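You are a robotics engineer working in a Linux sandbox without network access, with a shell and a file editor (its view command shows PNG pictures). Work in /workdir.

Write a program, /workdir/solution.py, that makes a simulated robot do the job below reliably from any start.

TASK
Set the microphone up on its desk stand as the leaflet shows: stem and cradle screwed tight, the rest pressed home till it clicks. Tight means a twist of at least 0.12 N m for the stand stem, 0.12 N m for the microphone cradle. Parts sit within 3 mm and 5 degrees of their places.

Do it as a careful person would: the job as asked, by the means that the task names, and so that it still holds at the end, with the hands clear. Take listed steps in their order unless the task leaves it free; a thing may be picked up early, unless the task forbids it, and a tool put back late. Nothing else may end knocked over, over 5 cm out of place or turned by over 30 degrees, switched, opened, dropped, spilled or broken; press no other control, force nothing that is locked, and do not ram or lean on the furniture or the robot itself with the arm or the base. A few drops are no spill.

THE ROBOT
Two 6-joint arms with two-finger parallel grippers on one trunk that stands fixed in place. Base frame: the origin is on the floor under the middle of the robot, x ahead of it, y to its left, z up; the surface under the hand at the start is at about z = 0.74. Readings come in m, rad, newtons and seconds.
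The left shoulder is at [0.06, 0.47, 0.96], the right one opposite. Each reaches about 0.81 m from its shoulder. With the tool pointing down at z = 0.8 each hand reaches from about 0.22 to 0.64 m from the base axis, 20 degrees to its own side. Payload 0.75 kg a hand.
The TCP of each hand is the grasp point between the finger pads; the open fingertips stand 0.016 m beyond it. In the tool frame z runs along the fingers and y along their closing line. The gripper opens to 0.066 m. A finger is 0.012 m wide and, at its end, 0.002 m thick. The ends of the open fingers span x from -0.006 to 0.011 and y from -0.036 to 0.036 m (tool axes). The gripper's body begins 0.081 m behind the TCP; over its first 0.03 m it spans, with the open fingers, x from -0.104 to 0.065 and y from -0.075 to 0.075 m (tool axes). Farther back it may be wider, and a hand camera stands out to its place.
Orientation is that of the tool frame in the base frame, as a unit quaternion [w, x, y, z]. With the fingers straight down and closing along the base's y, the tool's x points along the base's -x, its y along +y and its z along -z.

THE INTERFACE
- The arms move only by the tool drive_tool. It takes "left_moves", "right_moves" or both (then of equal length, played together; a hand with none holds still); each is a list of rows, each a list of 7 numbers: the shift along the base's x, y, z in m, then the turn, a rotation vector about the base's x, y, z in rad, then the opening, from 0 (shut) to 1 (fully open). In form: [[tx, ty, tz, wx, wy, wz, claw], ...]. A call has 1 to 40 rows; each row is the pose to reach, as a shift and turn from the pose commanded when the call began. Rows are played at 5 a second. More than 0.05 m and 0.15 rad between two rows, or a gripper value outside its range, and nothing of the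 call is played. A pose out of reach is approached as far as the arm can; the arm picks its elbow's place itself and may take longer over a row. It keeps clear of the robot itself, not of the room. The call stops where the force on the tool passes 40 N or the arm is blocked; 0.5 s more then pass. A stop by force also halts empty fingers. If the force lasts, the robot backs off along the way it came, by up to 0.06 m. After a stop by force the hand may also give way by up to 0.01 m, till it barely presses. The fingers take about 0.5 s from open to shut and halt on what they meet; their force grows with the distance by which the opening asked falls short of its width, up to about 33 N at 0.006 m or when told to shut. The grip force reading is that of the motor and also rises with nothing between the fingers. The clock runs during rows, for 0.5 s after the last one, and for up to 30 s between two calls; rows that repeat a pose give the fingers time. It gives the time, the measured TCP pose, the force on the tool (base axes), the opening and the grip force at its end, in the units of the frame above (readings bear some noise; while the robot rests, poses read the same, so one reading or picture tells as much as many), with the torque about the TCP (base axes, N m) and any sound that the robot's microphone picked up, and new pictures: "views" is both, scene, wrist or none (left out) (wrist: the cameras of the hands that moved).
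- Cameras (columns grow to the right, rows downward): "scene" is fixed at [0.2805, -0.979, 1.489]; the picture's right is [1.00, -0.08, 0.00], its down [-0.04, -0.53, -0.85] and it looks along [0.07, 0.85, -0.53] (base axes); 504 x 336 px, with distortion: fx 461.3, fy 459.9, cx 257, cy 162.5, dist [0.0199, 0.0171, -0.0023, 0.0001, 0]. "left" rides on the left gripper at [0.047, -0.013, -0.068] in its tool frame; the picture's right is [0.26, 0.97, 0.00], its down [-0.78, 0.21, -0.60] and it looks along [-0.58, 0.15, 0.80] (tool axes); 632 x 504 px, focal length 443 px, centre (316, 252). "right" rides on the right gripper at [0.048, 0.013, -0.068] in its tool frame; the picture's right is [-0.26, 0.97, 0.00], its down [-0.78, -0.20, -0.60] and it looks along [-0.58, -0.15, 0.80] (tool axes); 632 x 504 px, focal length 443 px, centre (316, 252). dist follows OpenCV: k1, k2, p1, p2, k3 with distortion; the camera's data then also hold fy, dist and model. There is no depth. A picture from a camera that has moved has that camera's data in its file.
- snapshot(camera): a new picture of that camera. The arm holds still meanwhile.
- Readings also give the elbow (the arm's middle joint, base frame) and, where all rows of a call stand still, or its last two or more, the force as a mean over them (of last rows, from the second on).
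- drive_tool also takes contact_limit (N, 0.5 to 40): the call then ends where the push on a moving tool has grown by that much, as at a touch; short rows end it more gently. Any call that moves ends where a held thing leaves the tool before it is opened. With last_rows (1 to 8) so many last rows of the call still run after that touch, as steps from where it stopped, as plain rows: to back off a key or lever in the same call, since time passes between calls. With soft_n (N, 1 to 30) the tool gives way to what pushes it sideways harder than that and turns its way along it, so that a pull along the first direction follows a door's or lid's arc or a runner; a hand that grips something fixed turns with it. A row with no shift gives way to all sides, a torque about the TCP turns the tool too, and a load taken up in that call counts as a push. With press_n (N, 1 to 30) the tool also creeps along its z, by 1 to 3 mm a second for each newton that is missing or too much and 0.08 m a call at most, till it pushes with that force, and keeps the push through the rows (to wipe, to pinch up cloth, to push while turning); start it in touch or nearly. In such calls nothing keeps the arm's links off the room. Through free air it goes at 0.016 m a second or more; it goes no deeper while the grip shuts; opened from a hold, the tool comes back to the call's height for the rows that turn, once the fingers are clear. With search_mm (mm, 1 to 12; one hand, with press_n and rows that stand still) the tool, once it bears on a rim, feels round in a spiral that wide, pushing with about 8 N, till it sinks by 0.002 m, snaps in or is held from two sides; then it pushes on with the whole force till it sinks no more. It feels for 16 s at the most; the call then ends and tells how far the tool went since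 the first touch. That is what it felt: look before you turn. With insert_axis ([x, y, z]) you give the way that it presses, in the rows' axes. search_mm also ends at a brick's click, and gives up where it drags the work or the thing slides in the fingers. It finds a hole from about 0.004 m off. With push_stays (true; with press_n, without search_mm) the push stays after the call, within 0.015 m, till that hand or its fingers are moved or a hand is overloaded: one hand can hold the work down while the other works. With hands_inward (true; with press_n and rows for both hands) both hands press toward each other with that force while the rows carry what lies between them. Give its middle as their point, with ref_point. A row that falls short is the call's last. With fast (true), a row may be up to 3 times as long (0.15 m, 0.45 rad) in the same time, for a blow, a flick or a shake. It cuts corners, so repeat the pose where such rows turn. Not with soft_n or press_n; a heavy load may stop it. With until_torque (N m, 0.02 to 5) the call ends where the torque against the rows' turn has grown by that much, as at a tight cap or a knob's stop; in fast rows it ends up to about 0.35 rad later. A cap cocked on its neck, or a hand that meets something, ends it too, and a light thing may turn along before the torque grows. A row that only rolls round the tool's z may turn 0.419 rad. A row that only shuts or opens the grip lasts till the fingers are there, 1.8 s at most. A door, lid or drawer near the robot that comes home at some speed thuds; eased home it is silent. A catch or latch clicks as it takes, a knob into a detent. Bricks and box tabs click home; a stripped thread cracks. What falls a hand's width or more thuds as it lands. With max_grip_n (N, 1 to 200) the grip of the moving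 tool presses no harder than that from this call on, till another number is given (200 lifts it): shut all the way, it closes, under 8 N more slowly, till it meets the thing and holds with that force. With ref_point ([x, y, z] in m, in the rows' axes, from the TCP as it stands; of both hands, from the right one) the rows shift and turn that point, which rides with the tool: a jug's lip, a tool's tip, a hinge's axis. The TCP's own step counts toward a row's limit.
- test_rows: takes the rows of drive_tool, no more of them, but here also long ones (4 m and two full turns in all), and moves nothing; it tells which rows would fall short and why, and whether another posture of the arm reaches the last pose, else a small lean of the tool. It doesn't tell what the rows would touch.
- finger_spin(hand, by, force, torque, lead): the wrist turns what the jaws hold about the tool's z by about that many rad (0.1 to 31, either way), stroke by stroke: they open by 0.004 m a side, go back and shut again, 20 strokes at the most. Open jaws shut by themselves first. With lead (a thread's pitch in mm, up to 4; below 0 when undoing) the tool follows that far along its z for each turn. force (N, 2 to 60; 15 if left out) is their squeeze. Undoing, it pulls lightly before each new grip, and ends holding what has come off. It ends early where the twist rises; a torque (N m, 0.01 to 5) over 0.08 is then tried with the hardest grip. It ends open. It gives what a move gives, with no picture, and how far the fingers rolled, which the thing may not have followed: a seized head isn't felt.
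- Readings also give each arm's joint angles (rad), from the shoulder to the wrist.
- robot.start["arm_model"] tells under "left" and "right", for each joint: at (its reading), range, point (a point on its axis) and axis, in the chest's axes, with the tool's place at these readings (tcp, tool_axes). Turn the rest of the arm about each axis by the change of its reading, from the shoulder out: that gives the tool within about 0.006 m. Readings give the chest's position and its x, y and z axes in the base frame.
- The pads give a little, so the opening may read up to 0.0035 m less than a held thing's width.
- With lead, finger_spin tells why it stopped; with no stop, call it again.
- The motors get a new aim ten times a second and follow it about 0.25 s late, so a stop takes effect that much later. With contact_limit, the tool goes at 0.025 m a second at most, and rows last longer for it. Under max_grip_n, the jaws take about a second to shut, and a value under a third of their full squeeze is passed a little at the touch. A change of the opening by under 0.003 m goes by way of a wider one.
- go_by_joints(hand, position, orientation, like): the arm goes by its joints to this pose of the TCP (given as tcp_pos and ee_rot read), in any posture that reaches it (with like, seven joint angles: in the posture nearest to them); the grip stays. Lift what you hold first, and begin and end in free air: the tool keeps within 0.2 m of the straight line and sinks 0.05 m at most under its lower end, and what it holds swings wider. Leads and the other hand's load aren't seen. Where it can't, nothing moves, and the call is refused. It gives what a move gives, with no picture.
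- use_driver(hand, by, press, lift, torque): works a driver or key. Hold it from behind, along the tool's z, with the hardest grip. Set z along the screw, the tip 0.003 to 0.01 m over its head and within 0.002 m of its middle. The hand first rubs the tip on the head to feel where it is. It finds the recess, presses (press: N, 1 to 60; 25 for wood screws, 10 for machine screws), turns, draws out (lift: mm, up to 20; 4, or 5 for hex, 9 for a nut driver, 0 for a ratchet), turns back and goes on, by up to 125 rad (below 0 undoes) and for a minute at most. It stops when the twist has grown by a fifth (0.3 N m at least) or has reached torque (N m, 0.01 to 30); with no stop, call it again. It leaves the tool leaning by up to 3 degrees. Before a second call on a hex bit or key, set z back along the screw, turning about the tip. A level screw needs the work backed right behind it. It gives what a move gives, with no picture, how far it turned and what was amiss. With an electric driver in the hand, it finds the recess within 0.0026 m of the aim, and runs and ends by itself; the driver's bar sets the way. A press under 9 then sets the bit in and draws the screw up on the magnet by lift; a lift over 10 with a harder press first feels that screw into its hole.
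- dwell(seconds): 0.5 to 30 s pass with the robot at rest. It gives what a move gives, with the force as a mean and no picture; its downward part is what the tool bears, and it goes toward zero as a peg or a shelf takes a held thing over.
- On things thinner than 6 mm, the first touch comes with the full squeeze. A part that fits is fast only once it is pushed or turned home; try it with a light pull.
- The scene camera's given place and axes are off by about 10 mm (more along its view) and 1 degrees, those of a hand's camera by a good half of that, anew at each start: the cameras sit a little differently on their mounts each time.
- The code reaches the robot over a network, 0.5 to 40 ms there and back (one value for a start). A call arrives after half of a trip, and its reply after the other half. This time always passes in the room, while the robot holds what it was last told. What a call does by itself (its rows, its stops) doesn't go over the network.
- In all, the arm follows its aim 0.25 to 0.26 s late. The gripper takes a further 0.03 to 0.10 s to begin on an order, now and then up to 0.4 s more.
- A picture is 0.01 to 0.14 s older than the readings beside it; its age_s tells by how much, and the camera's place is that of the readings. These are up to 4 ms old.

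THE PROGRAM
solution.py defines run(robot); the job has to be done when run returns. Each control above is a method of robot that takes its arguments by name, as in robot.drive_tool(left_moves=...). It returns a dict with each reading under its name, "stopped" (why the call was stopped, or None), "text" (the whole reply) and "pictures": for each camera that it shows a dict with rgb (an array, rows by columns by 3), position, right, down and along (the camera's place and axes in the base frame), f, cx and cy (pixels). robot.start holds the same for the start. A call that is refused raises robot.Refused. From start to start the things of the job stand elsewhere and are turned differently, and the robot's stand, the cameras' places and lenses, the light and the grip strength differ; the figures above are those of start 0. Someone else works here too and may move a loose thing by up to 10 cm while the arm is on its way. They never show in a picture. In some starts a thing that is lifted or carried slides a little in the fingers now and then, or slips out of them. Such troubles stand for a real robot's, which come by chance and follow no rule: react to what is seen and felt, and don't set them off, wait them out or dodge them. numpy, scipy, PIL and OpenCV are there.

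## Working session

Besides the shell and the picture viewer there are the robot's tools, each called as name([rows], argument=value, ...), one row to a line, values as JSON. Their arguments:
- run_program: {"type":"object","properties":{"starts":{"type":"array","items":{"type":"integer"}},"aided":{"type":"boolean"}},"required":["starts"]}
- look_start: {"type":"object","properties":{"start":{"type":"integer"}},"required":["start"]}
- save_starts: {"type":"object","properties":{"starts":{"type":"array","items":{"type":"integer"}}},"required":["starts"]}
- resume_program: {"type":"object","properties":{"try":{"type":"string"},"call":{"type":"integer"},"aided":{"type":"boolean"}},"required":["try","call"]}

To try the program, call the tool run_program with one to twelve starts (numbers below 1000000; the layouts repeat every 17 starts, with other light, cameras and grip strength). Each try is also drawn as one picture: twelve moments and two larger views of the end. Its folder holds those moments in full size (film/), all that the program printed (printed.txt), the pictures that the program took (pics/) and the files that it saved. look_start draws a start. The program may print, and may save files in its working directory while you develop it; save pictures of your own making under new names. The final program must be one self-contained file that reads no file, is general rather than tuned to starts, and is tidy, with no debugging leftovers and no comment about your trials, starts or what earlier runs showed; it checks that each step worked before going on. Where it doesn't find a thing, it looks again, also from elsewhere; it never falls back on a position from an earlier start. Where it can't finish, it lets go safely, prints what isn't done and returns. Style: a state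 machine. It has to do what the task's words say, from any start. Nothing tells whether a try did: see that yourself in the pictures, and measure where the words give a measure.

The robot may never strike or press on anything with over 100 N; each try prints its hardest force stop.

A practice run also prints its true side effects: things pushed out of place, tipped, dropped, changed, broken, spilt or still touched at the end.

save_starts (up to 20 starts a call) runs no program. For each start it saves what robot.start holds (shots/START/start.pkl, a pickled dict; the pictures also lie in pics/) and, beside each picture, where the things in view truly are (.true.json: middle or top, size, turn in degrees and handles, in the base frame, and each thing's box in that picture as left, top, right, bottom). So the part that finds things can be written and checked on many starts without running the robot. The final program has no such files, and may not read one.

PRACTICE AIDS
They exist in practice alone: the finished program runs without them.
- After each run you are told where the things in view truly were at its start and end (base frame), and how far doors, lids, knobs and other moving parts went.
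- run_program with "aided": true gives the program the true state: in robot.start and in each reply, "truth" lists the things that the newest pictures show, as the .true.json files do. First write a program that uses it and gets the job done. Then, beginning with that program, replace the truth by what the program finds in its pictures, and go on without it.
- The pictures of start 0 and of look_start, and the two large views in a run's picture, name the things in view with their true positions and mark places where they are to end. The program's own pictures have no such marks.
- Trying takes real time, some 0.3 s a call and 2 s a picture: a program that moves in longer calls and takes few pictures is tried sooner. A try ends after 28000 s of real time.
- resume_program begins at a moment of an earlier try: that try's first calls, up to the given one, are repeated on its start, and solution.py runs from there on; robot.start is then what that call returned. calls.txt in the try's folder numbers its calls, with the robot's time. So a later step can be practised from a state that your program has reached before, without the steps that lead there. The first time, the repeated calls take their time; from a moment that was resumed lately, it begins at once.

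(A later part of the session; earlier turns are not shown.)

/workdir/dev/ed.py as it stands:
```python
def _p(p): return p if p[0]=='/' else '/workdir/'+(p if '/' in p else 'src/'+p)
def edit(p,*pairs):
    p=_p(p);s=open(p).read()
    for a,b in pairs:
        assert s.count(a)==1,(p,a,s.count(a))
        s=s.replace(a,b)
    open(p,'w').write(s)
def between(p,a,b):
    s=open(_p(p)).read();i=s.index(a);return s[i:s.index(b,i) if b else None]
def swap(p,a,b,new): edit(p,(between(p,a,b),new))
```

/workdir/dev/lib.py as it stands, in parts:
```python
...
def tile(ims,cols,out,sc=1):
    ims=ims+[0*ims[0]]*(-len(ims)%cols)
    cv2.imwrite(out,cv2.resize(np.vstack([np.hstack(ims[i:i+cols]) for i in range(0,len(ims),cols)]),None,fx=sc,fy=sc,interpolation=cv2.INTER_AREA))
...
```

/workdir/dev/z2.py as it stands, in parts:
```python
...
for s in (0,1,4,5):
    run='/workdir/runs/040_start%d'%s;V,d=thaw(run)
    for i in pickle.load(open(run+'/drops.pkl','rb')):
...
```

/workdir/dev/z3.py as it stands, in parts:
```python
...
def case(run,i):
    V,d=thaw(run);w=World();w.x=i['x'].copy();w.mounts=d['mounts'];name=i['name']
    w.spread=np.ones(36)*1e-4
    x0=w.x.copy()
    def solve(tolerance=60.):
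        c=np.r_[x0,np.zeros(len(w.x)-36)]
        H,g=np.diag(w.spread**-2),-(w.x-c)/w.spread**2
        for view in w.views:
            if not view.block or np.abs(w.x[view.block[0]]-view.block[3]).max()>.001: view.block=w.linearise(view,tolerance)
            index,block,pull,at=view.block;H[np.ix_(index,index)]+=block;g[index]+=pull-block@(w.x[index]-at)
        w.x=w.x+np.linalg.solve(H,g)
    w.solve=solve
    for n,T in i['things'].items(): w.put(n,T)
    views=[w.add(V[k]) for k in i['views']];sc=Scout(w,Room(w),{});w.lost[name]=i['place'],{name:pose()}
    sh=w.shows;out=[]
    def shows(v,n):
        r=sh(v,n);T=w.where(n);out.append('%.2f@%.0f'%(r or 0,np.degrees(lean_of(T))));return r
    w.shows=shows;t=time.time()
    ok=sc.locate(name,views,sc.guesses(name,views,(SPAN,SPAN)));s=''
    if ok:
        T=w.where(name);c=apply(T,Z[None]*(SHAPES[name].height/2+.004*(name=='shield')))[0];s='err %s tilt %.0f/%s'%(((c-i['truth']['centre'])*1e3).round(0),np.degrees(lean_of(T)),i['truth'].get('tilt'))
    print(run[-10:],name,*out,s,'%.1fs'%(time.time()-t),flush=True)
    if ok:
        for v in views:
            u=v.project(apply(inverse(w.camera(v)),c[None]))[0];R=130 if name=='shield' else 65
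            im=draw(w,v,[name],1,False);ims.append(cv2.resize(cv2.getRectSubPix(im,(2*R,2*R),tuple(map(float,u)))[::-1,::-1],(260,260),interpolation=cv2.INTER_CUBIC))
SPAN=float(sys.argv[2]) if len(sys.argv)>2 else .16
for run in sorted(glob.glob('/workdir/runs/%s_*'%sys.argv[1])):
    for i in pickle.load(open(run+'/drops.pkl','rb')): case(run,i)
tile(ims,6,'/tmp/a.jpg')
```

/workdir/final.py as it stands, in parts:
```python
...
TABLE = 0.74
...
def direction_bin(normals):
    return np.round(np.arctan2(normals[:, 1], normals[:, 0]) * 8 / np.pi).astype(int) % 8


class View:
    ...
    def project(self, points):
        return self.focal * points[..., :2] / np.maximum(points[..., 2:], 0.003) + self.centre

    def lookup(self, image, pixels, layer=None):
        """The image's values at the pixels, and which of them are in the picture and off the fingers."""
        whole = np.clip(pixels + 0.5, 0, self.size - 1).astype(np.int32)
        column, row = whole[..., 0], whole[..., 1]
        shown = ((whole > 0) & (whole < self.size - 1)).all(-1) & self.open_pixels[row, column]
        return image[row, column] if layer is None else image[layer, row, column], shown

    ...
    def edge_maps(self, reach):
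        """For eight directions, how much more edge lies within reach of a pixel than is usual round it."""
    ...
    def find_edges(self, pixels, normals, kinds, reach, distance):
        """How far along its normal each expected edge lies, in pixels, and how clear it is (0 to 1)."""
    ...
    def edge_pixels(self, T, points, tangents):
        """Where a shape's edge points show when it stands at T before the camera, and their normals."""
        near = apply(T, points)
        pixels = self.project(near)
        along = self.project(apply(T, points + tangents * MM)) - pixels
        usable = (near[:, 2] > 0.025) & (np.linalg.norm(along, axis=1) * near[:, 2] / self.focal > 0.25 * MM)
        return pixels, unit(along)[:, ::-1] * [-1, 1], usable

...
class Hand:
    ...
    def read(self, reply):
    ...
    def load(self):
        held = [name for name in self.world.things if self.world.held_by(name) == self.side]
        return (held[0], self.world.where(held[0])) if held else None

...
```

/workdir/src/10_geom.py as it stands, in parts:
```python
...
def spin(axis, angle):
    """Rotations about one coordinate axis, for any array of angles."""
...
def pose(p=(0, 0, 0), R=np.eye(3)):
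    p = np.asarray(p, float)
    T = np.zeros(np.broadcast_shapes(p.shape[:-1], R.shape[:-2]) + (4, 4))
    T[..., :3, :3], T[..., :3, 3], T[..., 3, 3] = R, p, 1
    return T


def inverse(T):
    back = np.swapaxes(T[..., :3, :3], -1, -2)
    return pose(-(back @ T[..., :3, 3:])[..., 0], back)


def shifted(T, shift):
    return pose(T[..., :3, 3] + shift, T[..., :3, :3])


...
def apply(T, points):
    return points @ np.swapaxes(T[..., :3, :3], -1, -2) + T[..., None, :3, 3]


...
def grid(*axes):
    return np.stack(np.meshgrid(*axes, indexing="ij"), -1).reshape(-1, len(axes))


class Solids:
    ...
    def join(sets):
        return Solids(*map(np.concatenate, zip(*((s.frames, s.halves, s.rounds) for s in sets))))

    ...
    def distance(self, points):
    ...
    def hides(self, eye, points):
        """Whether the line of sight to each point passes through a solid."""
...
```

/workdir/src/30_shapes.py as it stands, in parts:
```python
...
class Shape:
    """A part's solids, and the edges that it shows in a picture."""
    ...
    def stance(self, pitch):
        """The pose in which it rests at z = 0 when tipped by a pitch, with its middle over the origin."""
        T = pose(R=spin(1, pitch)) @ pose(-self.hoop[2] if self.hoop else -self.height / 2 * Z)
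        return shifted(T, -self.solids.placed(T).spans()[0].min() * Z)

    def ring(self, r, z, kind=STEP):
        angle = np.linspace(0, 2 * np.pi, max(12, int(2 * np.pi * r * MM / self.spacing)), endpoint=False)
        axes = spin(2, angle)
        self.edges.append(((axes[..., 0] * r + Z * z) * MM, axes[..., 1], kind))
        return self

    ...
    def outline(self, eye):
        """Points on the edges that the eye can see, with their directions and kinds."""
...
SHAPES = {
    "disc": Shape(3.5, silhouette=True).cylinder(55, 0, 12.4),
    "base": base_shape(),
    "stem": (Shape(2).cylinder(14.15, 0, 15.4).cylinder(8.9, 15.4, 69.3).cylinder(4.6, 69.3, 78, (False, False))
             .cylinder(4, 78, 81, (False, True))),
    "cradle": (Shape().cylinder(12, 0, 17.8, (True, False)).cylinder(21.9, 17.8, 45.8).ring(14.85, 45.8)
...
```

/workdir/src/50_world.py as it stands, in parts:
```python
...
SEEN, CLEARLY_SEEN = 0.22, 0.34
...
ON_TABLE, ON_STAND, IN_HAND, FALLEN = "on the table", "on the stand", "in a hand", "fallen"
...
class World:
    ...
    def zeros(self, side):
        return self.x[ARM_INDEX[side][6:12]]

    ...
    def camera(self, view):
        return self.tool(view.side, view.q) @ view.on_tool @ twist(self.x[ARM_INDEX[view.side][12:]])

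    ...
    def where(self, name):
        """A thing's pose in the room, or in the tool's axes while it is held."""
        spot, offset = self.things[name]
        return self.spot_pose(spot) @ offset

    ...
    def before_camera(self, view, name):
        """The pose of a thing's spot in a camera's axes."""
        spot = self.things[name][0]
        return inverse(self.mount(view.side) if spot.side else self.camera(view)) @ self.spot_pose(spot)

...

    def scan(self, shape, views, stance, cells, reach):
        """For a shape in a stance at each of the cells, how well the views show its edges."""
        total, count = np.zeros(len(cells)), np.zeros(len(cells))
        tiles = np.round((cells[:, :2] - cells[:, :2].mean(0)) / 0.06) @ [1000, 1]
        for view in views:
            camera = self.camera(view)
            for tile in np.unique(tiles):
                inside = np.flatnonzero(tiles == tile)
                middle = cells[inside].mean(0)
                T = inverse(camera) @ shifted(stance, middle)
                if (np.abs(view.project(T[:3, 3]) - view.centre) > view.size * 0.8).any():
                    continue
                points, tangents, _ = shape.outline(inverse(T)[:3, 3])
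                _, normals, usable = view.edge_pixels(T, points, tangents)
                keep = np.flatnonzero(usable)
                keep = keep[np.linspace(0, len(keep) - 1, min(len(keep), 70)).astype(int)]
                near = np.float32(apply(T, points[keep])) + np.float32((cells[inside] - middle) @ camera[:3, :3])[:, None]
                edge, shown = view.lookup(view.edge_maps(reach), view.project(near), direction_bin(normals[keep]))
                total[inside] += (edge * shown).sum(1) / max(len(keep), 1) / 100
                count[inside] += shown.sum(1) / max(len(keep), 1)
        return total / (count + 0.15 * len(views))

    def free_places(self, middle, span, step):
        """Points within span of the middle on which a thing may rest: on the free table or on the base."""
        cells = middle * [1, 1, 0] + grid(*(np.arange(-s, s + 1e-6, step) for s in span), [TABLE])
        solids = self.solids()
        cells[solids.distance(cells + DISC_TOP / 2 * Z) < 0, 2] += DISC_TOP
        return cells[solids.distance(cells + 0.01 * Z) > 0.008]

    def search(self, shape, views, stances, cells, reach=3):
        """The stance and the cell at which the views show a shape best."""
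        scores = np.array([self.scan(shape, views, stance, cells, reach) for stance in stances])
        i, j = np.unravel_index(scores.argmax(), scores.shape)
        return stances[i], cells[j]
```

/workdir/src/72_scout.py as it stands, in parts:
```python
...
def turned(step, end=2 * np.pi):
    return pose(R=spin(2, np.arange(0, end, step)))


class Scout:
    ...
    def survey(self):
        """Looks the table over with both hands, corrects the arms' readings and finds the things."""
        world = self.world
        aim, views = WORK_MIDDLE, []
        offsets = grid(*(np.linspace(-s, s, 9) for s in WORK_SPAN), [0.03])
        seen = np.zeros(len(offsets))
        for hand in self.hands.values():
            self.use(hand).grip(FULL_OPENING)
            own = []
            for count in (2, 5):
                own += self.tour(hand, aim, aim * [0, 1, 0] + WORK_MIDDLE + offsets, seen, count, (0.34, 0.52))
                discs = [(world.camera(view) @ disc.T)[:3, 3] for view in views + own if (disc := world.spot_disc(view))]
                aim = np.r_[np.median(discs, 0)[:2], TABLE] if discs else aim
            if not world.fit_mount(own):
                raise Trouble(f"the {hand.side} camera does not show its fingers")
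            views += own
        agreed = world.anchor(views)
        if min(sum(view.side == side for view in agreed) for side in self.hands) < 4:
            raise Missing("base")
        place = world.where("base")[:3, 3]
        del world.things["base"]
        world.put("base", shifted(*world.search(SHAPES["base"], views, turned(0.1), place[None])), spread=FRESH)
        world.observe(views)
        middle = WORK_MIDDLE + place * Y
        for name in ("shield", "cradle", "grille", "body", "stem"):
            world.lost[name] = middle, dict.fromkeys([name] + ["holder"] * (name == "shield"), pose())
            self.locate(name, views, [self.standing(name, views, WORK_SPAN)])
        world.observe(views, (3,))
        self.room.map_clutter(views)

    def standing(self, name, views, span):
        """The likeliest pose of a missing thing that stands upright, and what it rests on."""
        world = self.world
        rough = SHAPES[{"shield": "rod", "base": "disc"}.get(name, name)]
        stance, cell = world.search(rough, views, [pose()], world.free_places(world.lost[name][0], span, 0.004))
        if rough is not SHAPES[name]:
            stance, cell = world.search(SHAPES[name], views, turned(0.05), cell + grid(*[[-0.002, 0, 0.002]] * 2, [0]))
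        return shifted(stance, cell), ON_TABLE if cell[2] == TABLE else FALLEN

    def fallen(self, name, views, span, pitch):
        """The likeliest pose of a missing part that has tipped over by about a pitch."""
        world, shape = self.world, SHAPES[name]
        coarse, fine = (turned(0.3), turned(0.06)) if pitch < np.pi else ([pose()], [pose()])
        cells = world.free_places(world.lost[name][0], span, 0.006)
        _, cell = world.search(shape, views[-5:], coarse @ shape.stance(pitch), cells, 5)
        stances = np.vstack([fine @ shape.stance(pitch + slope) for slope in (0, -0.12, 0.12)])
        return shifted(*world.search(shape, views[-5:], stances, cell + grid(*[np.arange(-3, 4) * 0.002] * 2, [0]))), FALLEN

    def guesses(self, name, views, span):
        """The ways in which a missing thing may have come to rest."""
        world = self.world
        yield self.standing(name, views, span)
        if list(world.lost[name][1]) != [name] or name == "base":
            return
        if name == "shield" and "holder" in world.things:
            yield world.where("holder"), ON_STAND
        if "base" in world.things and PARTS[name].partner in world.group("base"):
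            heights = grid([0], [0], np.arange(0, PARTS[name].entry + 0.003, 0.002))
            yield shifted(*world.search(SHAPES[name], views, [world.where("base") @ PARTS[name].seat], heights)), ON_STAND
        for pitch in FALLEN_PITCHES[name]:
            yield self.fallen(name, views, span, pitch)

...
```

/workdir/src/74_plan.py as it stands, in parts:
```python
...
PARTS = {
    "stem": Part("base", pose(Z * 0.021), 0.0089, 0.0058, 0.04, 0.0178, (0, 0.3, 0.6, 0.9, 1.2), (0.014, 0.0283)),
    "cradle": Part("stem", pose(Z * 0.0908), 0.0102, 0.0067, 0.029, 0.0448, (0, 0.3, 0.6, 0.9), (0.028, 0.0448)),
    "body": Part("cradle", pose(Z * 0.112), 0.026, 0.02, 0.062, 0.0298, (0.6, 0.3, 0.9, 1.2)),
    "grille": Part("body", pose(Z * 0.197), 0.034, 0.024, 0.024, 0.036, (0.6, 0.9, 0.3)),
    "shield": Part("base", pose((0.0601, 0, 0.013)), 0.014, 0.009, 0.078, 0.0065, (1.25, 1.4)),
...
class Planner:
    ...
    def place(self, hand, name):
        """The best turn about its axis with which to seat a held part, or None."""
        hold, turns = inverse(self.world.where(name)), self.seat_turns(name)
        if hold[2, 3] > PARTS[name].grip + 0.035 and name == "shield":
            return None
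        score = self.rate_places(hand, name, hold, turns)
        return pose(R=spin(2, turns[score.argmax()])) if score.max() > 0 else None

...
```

View /tmp/a.jpg

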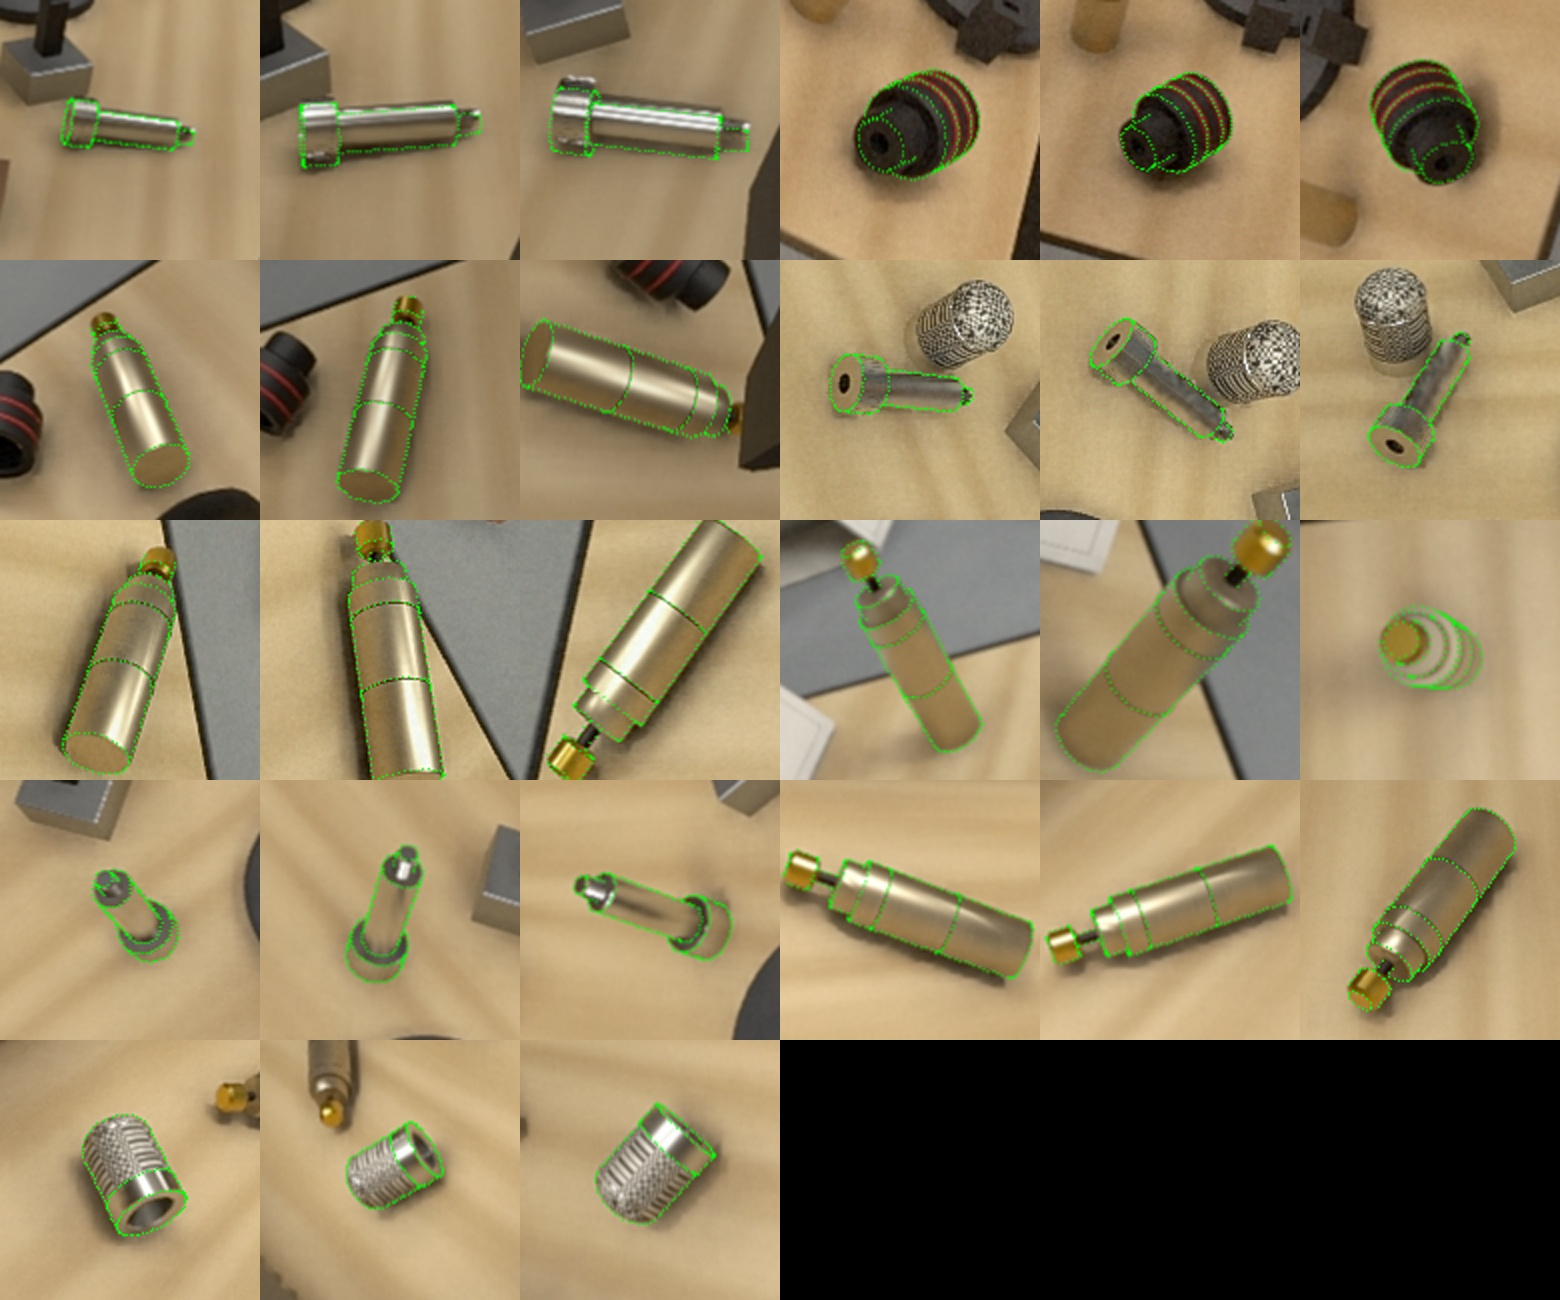

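```bash
cd /workdir && export OMP_NUM_THREADS=1 OPENBLAS_NUM_THREADS=1 && cat > dev/z4.py <<'EOF'
src=open('/workdir/dev/z3.py').read();exec(src[:src.index('SPAN=float')]);SPAN=.16;CLEARLY_SEEN=.1
for s,n in((4,'stem'),(4,'grille'),(0,'shield'),(1,'shield'),(5,'shield')):
    run='/workdir/runs/040_start%d'%s
    for i in pickle.load(open(run+'/drops.pkl','rb')):
        if i['name']==n: case(run,i)
tile(ims,6,'/tmp/a.jpg')
EOF
python dev/z4.py
```

```text
040_start4 stem 0.13@0 0.03@0 0.26@90 err [6. 4. 1.] tilt 91/95 4.0s
040_start4 grille 0.29@0 0.12@92 0.26@179 err [-172.  -42.    0.] tilt 0/180 3.9s
040_start0 shield 0.18@0 0.04@0 0.08@0 0.14@89 err [-52.  66. 104.] tilt 0/100 3.4s
040_start1 shield 0.30@0 0.11@0 0.09@0 0.33@86 err [4. 4. 2.] tilt 86/90 3.4s
040_start5 shield 0.15@0 0.07@0 0.06@0 0.20@99 err [ 12.  -2. -19.] tilt 100/89 3.3s
```

View /tmp/a.jpg

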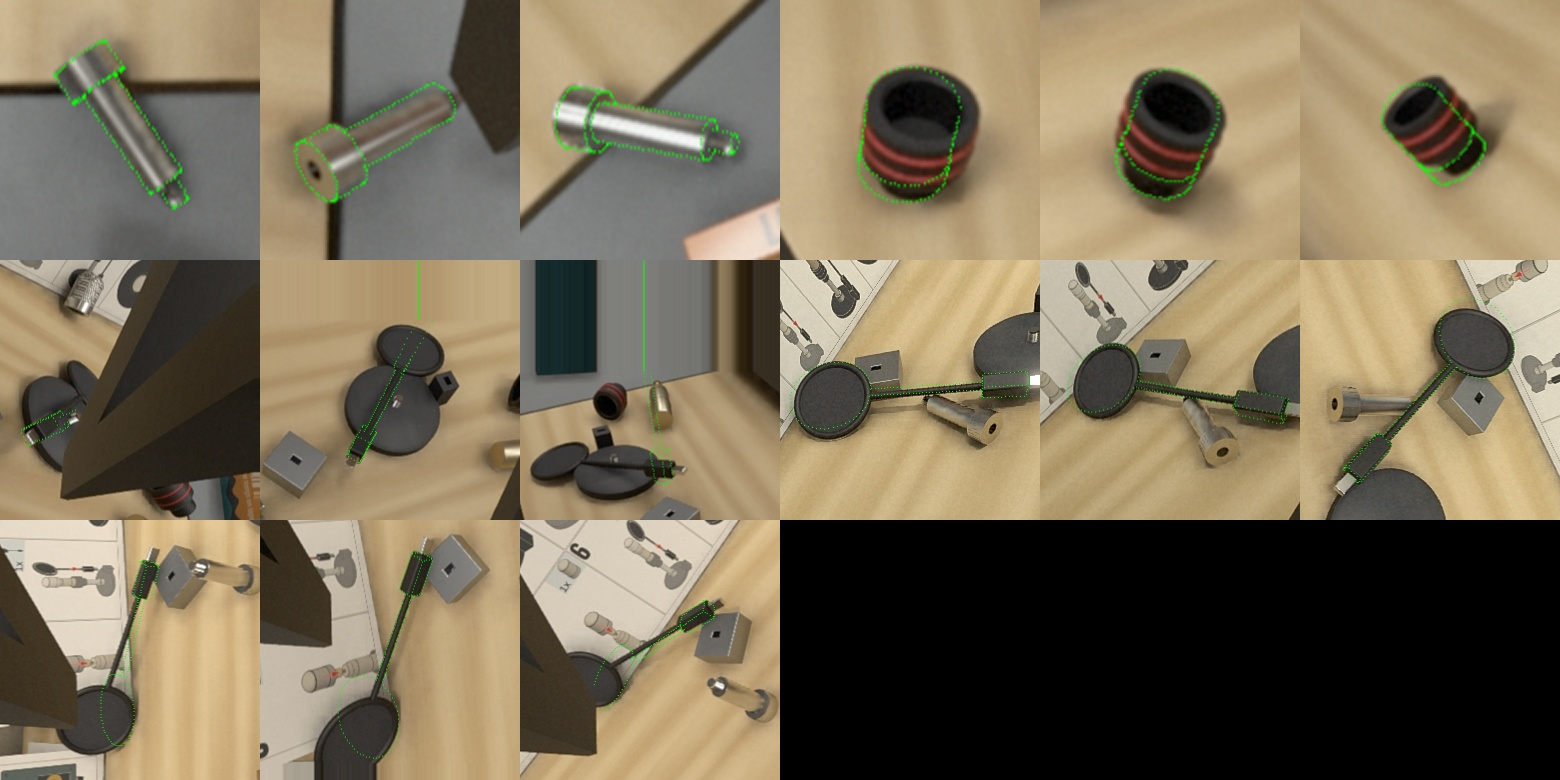

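```bash
cd /workdir && export OMP_NUM_THREADS=1 OPENBLAS_NUM_THREADS=1 && cat > /tmp/e3.py <<'EOF'
exec(open('/workdir/dev/ed.py').read())
swap('50_world.py',"    def scan(self","    def free_places(",'''    def scan(self, shape, views, poses, reach):
        """How well the views show a shape's edges at each of some poses with about the same axes."""
        total, count = np.zeros(len(poses)), np.zeros(len(poses))
        tiles = np.round((poses[:, :2, 3] - poses[:, :2, 3].mean(0)) / 0.07) @ [1000, 1]
        for view in views:
            before = inverse(self.camera(view)) @ poses
            for tile in np.unique(tiles):
                inside = np.flatnonzero(tiles == tile)
                T = pose(before[inside, :3, 3].mean(0), before[0, :3, :3])
                if (np.abs(view.project(T[:3, 3]) - view.centre) > view.size * 0.8).any():
                    continue
                points, tangents, _ = shape.outline(inverse(T)[:3, 3])
                _, normals, usable = view.edge_pixels(T, points, tangents)
                keep = np.flatnonzero(usable)
                keep = keep[np.linspace(0, len(keep) - 1, min(len(keep), 70)).astype(int)]
                pixels = view.project(apply(np.float32(before[inside]), np.float32(points[keep])))
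                edge, shown = view.lookup(view.edge_maps(reach), pixels, direction_bin(normals[keep]))
                total[inside] += (edge * shown).sum(1) / max(len(keep), 1) / 100
                count[inside] += shown.sum(1) / max(len(keep), 1)
        return total / (count + 0.15 * len(views))

''')
swap('50_world.py',"    def search(self",None,'''    def search(self, shape, views, stances, cells, reach=3, count=1):
        """The few unlike poses, of all stances at all cells, at which the views show a shape best."""
        poses = shifted(stances[:, None], cells)
        scores = np.array([self.scan(shape, views, row, reach) for row in poses])
        best = []
        for _ in range(count):
            best.append(poses.reshape(-1, 4, 4)[scores.argmax()])
            scores[np.abs((poses - best[-1])[..., :3, 2:] * [0.03, 1]).max((2, 3)) < 0.02] = -1
        return best

    def polish(self, shape, views, T, random):
        """Improves a rough pose in all its freedoms by random trials in ever smaller steps. Also returns its score."""
        middle, lean = pose(shape.height / 2 * Z), min(0.2, 0.02 / shape.height)
        for size in np.geomspace(1, 0.12, 14):
            step = random.normal(size=(6, 200)) * np.linspace(0, 1.5 * size, 200)
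            R = spin(0, lean * step[3]) @ spin(1, lean * step[4]) @ spin(2, 0.3 * bool(shape.hoop) * step[5])
            trials = T @ middle @ pose(0.007 * step[:3].T, R) @ inverse(middle)
            scores = self.scan(shape, views, trials, 5 if size > 0.4 else 3)
            T = trials[scores.argmax()]
        return scores.max(), T
''')
edit('72_scout.py',("""shifted(*world.search(SHAPES["base"], views, turned(0.1), place[None]))""","""world.search(SHAPES["base"], views, turned(0.1), place[None])[0]"""))
swap('72_scout.py',"    def standing(self","    def guesses(",'''    def standing(self, name, views, span):
        """The likeliest pose of a missing thing that stands upright, and what it rests on."""
        world = self.world
        rough = SHAPES[{"shield": "rod", "base": "disc"}.get(name, name)]
        T, = world.search(rough, views, pose()[None], world.free_places(world.lost[name][0], span, 0.004))
        if rough is not SHAPES[name]:
            T, = world.search(SHAPES[name], views, turned(0.05), T[:3, 3] + grid(*[[-0.002, 0, 0.002]] * 2, [0]))
        return T, ON_TABLE if T[2, 3] == TABLE else FALLEN

    def fallen(self, name, views, span, pitch):
        """The likeliest pose of a missing part that has tipped over by about a pitch."""
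        world, shape = self.world, SHAPES[name]
        stances = turned(0.26 if pitch < np.pi else 7) @ shape.stance(pitch)
        rough = world.search(shape, views, stances, world.free_places(world.lost[name][0], span, 0.007), 5, 6)
        return max((world.polish(shape, views, T, self.random) for T in rough), key=lambda x: x[0])[1], FALLEN

''')
edit('72_scout.py',("""shifted(*world.search(SHAPES[name], views, [world.where("base") @ PARTS[name].seat], heights))""","""world.search(SHAPES[name], views, world.where("base")[None] @ PARTS[name].seat, heights)[0]"""),
("self.fallen(name, views, span, pitch)","self.fallen(name, views[-5:], span, pitch)"))
edit('30_shapes.py',("pose(-self.hoop[2] if self.hoop else -self.height / 2 * Z)","pose(-self.height / 2 * Z)"))
EOF
python /tmp/e3.py; python dev/z3.py 040; python dev/z4.py
```

```text
040_start0 stem 0.29@0 0.08@0 0.31@94  3.0s
040_start0 cradle 0.19@0 0.26@62 0.26@123  3.2s
040_start0 body 0.15@0 0.20@128  2.9s
040_start0 shield 0.18@0 0.04@0 0.08@0 0.55@100 err [ 4. -1. -0.] tilt 100/100 2.7s
040_start1 stem 0.18@0 0.05@0 0.00@139  3.0s
040_start1 body 0.10@0 0.49@88 err [ 3.  2. -1.] tilt 89/90 3.0s
040_start1 grille 0.10@0 0.19@50 0.27@119  3.1s
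040_start1 shield 0.30@0 0.11@0 0.09@0 0.65@90 err [ 3.  4. -0.] tilt 90/90 2.6s
040_start4 stem 0.13@0 0.03@0 0.31@95  2.9s
040_start4 body 0.44@0 0.10@55 err [ 4.  6. -0.] tilt 0/0 2.8s
040_start4 grille 0.32@0 0.32@53 0.31@170  3.0s
040_start4 shield 0.15@0 0.05@0 0.06@0 0.12@86  2.6s
040_start5 stem 0.50@0 0.03@0 0.13@118 err [5. 3. 1.] tilt 0/0 2.9s
040_start5 body 0.22@0 0.61@90 err [ 4.  1. -1.] tilt 90/90 2.8s
040_start5 grille 0.19@0 0.53@89 0.35@107 err [ 5.  1. -1.] tilt 89/90 3.0s
040_start5 shield 0.15@0 0.07@0 0.06@0 0.70@88 err [4. 3. 0.] tilt 88/89 2.5s
040_start4 stem 0.13@0 0.03@0 0.31@95 err [ 5.  5. -1.] tilt 95/95 2.9s
040_start4 grille 0.32@0 0.32@53 0.31@170 err [-169.  -46.   13.] tilt 53/180 3.0s
040_start0 shield 0.18@0 0.04@0 0.08@0 0.55@100 err [ 4. -1. -0.] tilt 100/100 2.6s
040_start1 shield 0.30@0 0.11@0 0.09@0 0.65@90 err [ 3.  4. -0.] tilt 90/90 2.6s
040_start5 shield 0.15@0 0.07@0 0.06@0 0.70@88 err [4. 3. 0.] tilt 88/89 2.5s
```

View /tmp/a.jpg

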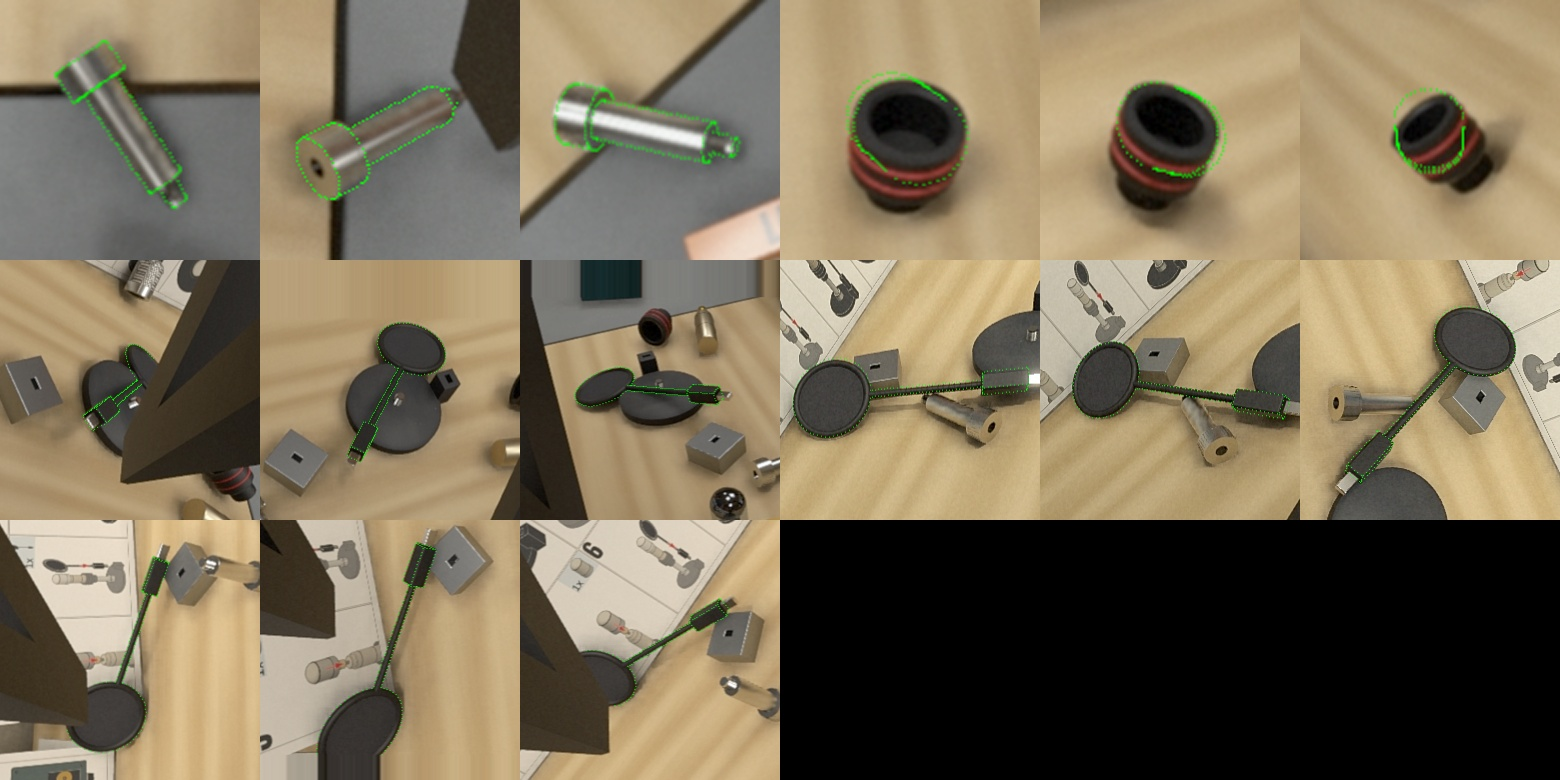

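```bash
cd /workdir && export OMP_NUM_THREADS=1 OPENBLAS_NUM_THREADS=1 && cat > /tmp/e4.py <<'EOF'
exec(open('/workdir/dev/ed.py').read())
edit('50_world.py',("""        \"\"\"Improves a rough pose in all its freedoms by random trials in ever smaller steps. Also returns its score.\"\"\"
        middle, lean = pose(shape.height / 2 * Z), min(0.2, 0.02 / shape.height)
""","""        \"\"\"Improves the rough pose of a resting thing by random trials in ever smaller steps.\"\"\"
        middle, lean = pose(shape.height / 2 * Z), min(0.15, 0.02 / shape.height)
        level, solids = (T @ middle)[2, 2:], self.solids()
"""),
("""            scores = self.scan(shape, views, trials, 5 if size > 0.4 else 3)
            T = trials[scores.argmax()]
        return scores.max(), T
""","""            raised = np.abs((trials @ middle)[:, 2, 2:] - level) @ [0.2, 3] * (0.2 if shape.hoop else 1)
            sunk = solids.distance((trials @ middle)[:, :3, 3]) < 0
            T = trials[np.argmax(self.scan(shape, views, trials, 5 if size > 0.4 else 3) - raised - sunk)]
        return T
"""))
swap('72_scout.py',"    def fallen(self","    def guesses(","")
edit('72_scout.py',("""            yield self.fallen(name, views[-5:], span, pitch)
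""","""            stances = turned(0.26 if pitch < np.pi else 7) @ SHAPES[name].stance(pitch)
            cells = world.free_places(world.lost[name][0], span, 0.006)
            for T in world.search(SHAPES[name], views[-5:], stances, cells, 5, 6 if pitch < np.pi else 3):
                yield world.polish(SHAPES[name], views[-5:], T, self.random), FALLEN
"""))
EOF
python /tmp/e4.py; python dev/z3.py 040
cat > dev/z5.py <<'EOF'
# radial measurements on fallen parts
src=open('/workdir/dev/z3.py').read();src=src.replace("    if ok:\n        for v in views:","    return w,views\n    if ok:\n        for v in views:");exec(src[:src.index('SPAN=float')]);SPAN=.16
def best(w,views,name,make,vals):
    out=[]
    for x in vals:
        sh=make(x);qs=[]
        for v in views:
            T=w.before_camera(v,name);p,t,k=sh.outline(inverse(T)[:3,3]);m=~SHAPES[name].solids.hides(inverse(T)[:3,3],p)
            if m.sum()>8:
                px,n,u=v.edge_pixels(T,p[m],t[m]);o,c=v.find_edges(px,n,k[m],3,.3);qs.append((c*np.exp(-o**2)).mean())
        out.append(np.mean(qs) if qs else 0)
    print('  ',' '.join('%g:%.2f'%a for a in zip(vals,out)))
for s,n in((0,'cradle'),(1,'stem'),(5,'grille')):
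    run='/workdir/runs/040_start%d'%s
    for i in pickle.load(open(run+'/drops.pkl','rb')):
        if i['name']==n:
            w,views=case(run,i)
            if n in w.things: best(w,views,n,lambda r:Shape(1).ring(r,0),np.arange(3,17,.75))
EOF
python dev/z5.py
```

```text
040_start0 stem 0.29@0 0.08@0 0.35@95 0.18@97 0.35@95 0.12@95 0.18@96 0.21@94 err [ 3.  4. -1.] tilt 95/95 4.1s
040_start0 cradle 0.19@0 0.42@90 0.17@90 0.34@87 0.42@90 0.36@87 0.18@90 0.18@152 0.10@153 0.06@172 err [ 3. -2. -0.] tilt 90/90 4.0s
040_start0 body 0.15@0 0.45@90 0.11@90 0.17@90 0.09@90 0.17@90 0.18@90 err [ 3. -2. -1.] tilt 90/90 3.6s
040_start0 shield 0.18@0 0.04@0 0.08@0 0.55@100 0.14@95 0.28@99 0.12@85 0.17@92 0.28@96 err [ 4. -1. -0.] tilt 100/100 3.1s
040_start1 stem 0.18@0 0.05@0 0.47@96 0.13@95 0.16@96 0.16@96 0.08@96 0.18@96 err [ 4.  5. -1.] tilt 96/95 3.9s
040_start1 body 0.10@0 0.57@90 0.31@89 0.30@91 0.57@90 0.14@90 0.57@90 err [ 3.  2. -1.] tilt 90/90 3.3s
040_start1 grille 0.10@0 0.18@90 0.22@90 0.14@91 0.17@91 0.28@90 0.19@83 0.13@174 0.27@139 0.16@176  3.5s
040_start1 shield 0.30@0 0.11@0 0.09@0 0.65@90 0.22@96 0.23@97 0.19@91 0.23@90 0.20@92 err [ 4.  3. -1.] tilt 90/90 3.0s
040_start4 stem 0.13@0 0.03@0 0.33@95 0.12@92 0.13@95 0.15@95 0.13@96 0.12@96  3.7s
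040_start4 body 0.44@0 0.08@90 0.09@90 0.10@90 0.11@90 0.15@90 0.07@90 err [ 4.  6. -0.] tilt 0/0 3.5s
040_start4 grille 0.32@0 0.27@86 0.17@86 0.21@90 0.13@90 0.18@88 0.28@86 0.28@178 0.49@178 0.20@169 err [ 2.  7. -0.] tilt 178/180 3.6s
040_start4 shield 0.15@0 0.05@0 0.06@0 0.15@92 0.06@90 0.11@89 0.12@87 0.11@87 0.10@90  3.1s
040_start5 stem 0.50@0 0.03@0 0.11@97 0.19@94 0.12@96 0.09@96 0.08@95 0.05@96 err [5. 3. 1.] tilt 0/0 3.9s
040_start5 body 0.22@0 0.61@90 0.16@90 0.15@90 0.61@90 0.12@90 0.61@90 err [ 4.  1. -1.] tilt 90/90 3.5s
040_start5 grille 0.19@0 0.53@89 0.25@87 0.30@88 0.19@90 0.18@90 0.10@92 0.24@154 0.11@176 0.25@162 err [ 5.  1. -1.] tilt 89/90 3.5s
040_start5 shield 0.15@0 0.07@0 0.06@0 0.70@88 0.14@89 0.21@78 0.22@90 0.70@88 0.26@95 err [4. 3. 0.] tilt 88/89 3.0s
040_start0 cradle 0.19@0 0.42@90 0.17@90 0.34@87 0.42@90 0.36@87 0.18@90 0.18@152 0.10@153 0.06@172 err [ 3. -2. -0.] tilt 90/90 3.8s
   3:0.10 3.75:0.32 4.5:0.62 5.25:0.57 6:0.25 6.75:0.07 7.5:0.03 8.25:0.02 9:0.01 9.75:0.01 10.5:0.01 11.25:0.02 12:0.05 12.75:0.17 13.5:0.41 14.25:0.57 15:0.39 15.75:0.20 16.5:0.10
040_start1 stem 0.18@0 0.05@0 0.47@96 0.13@95 0.16@96 0.16@96 0.08@96 0.18@96 err [ 4.  5. -1.] tilt 96/95 3.7s
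   3:0.43 3.75:0.54 4.5:0.59 5.25:0.51 6:0.36 6.75:0.21 7.5:0.10 8.25:0.05 9:0.04 9.75:0.04 10.5:0.06 11.25:0.11 12:0.19 12.75:0.27 13.5:0.33 14.25:0.38 15:0.35 15.75:0.26 16.5:0.21
040_start5 grille 0.19@0 0.53@89 0.25@87 0.30@88 0.19@90 0.18@90 0.10@92 0.24@154 0.11@176 0.25@162 err [ 5.  1. -1.] tilt 89/90 3.5s
   3:0.12 3.75:0.15 4.5:0.18 5.25:0.16 6:0.15 6.75:0.17 7.5:0.23 8.25:0.28 9:0.33 9.75:0.38 10.5:0.43 11.25:0.46 12:0.46 12.75:0.47 13.5:0.43 14.25:0.38 15:0.33 15.75:0.31 16.5:0.31
```

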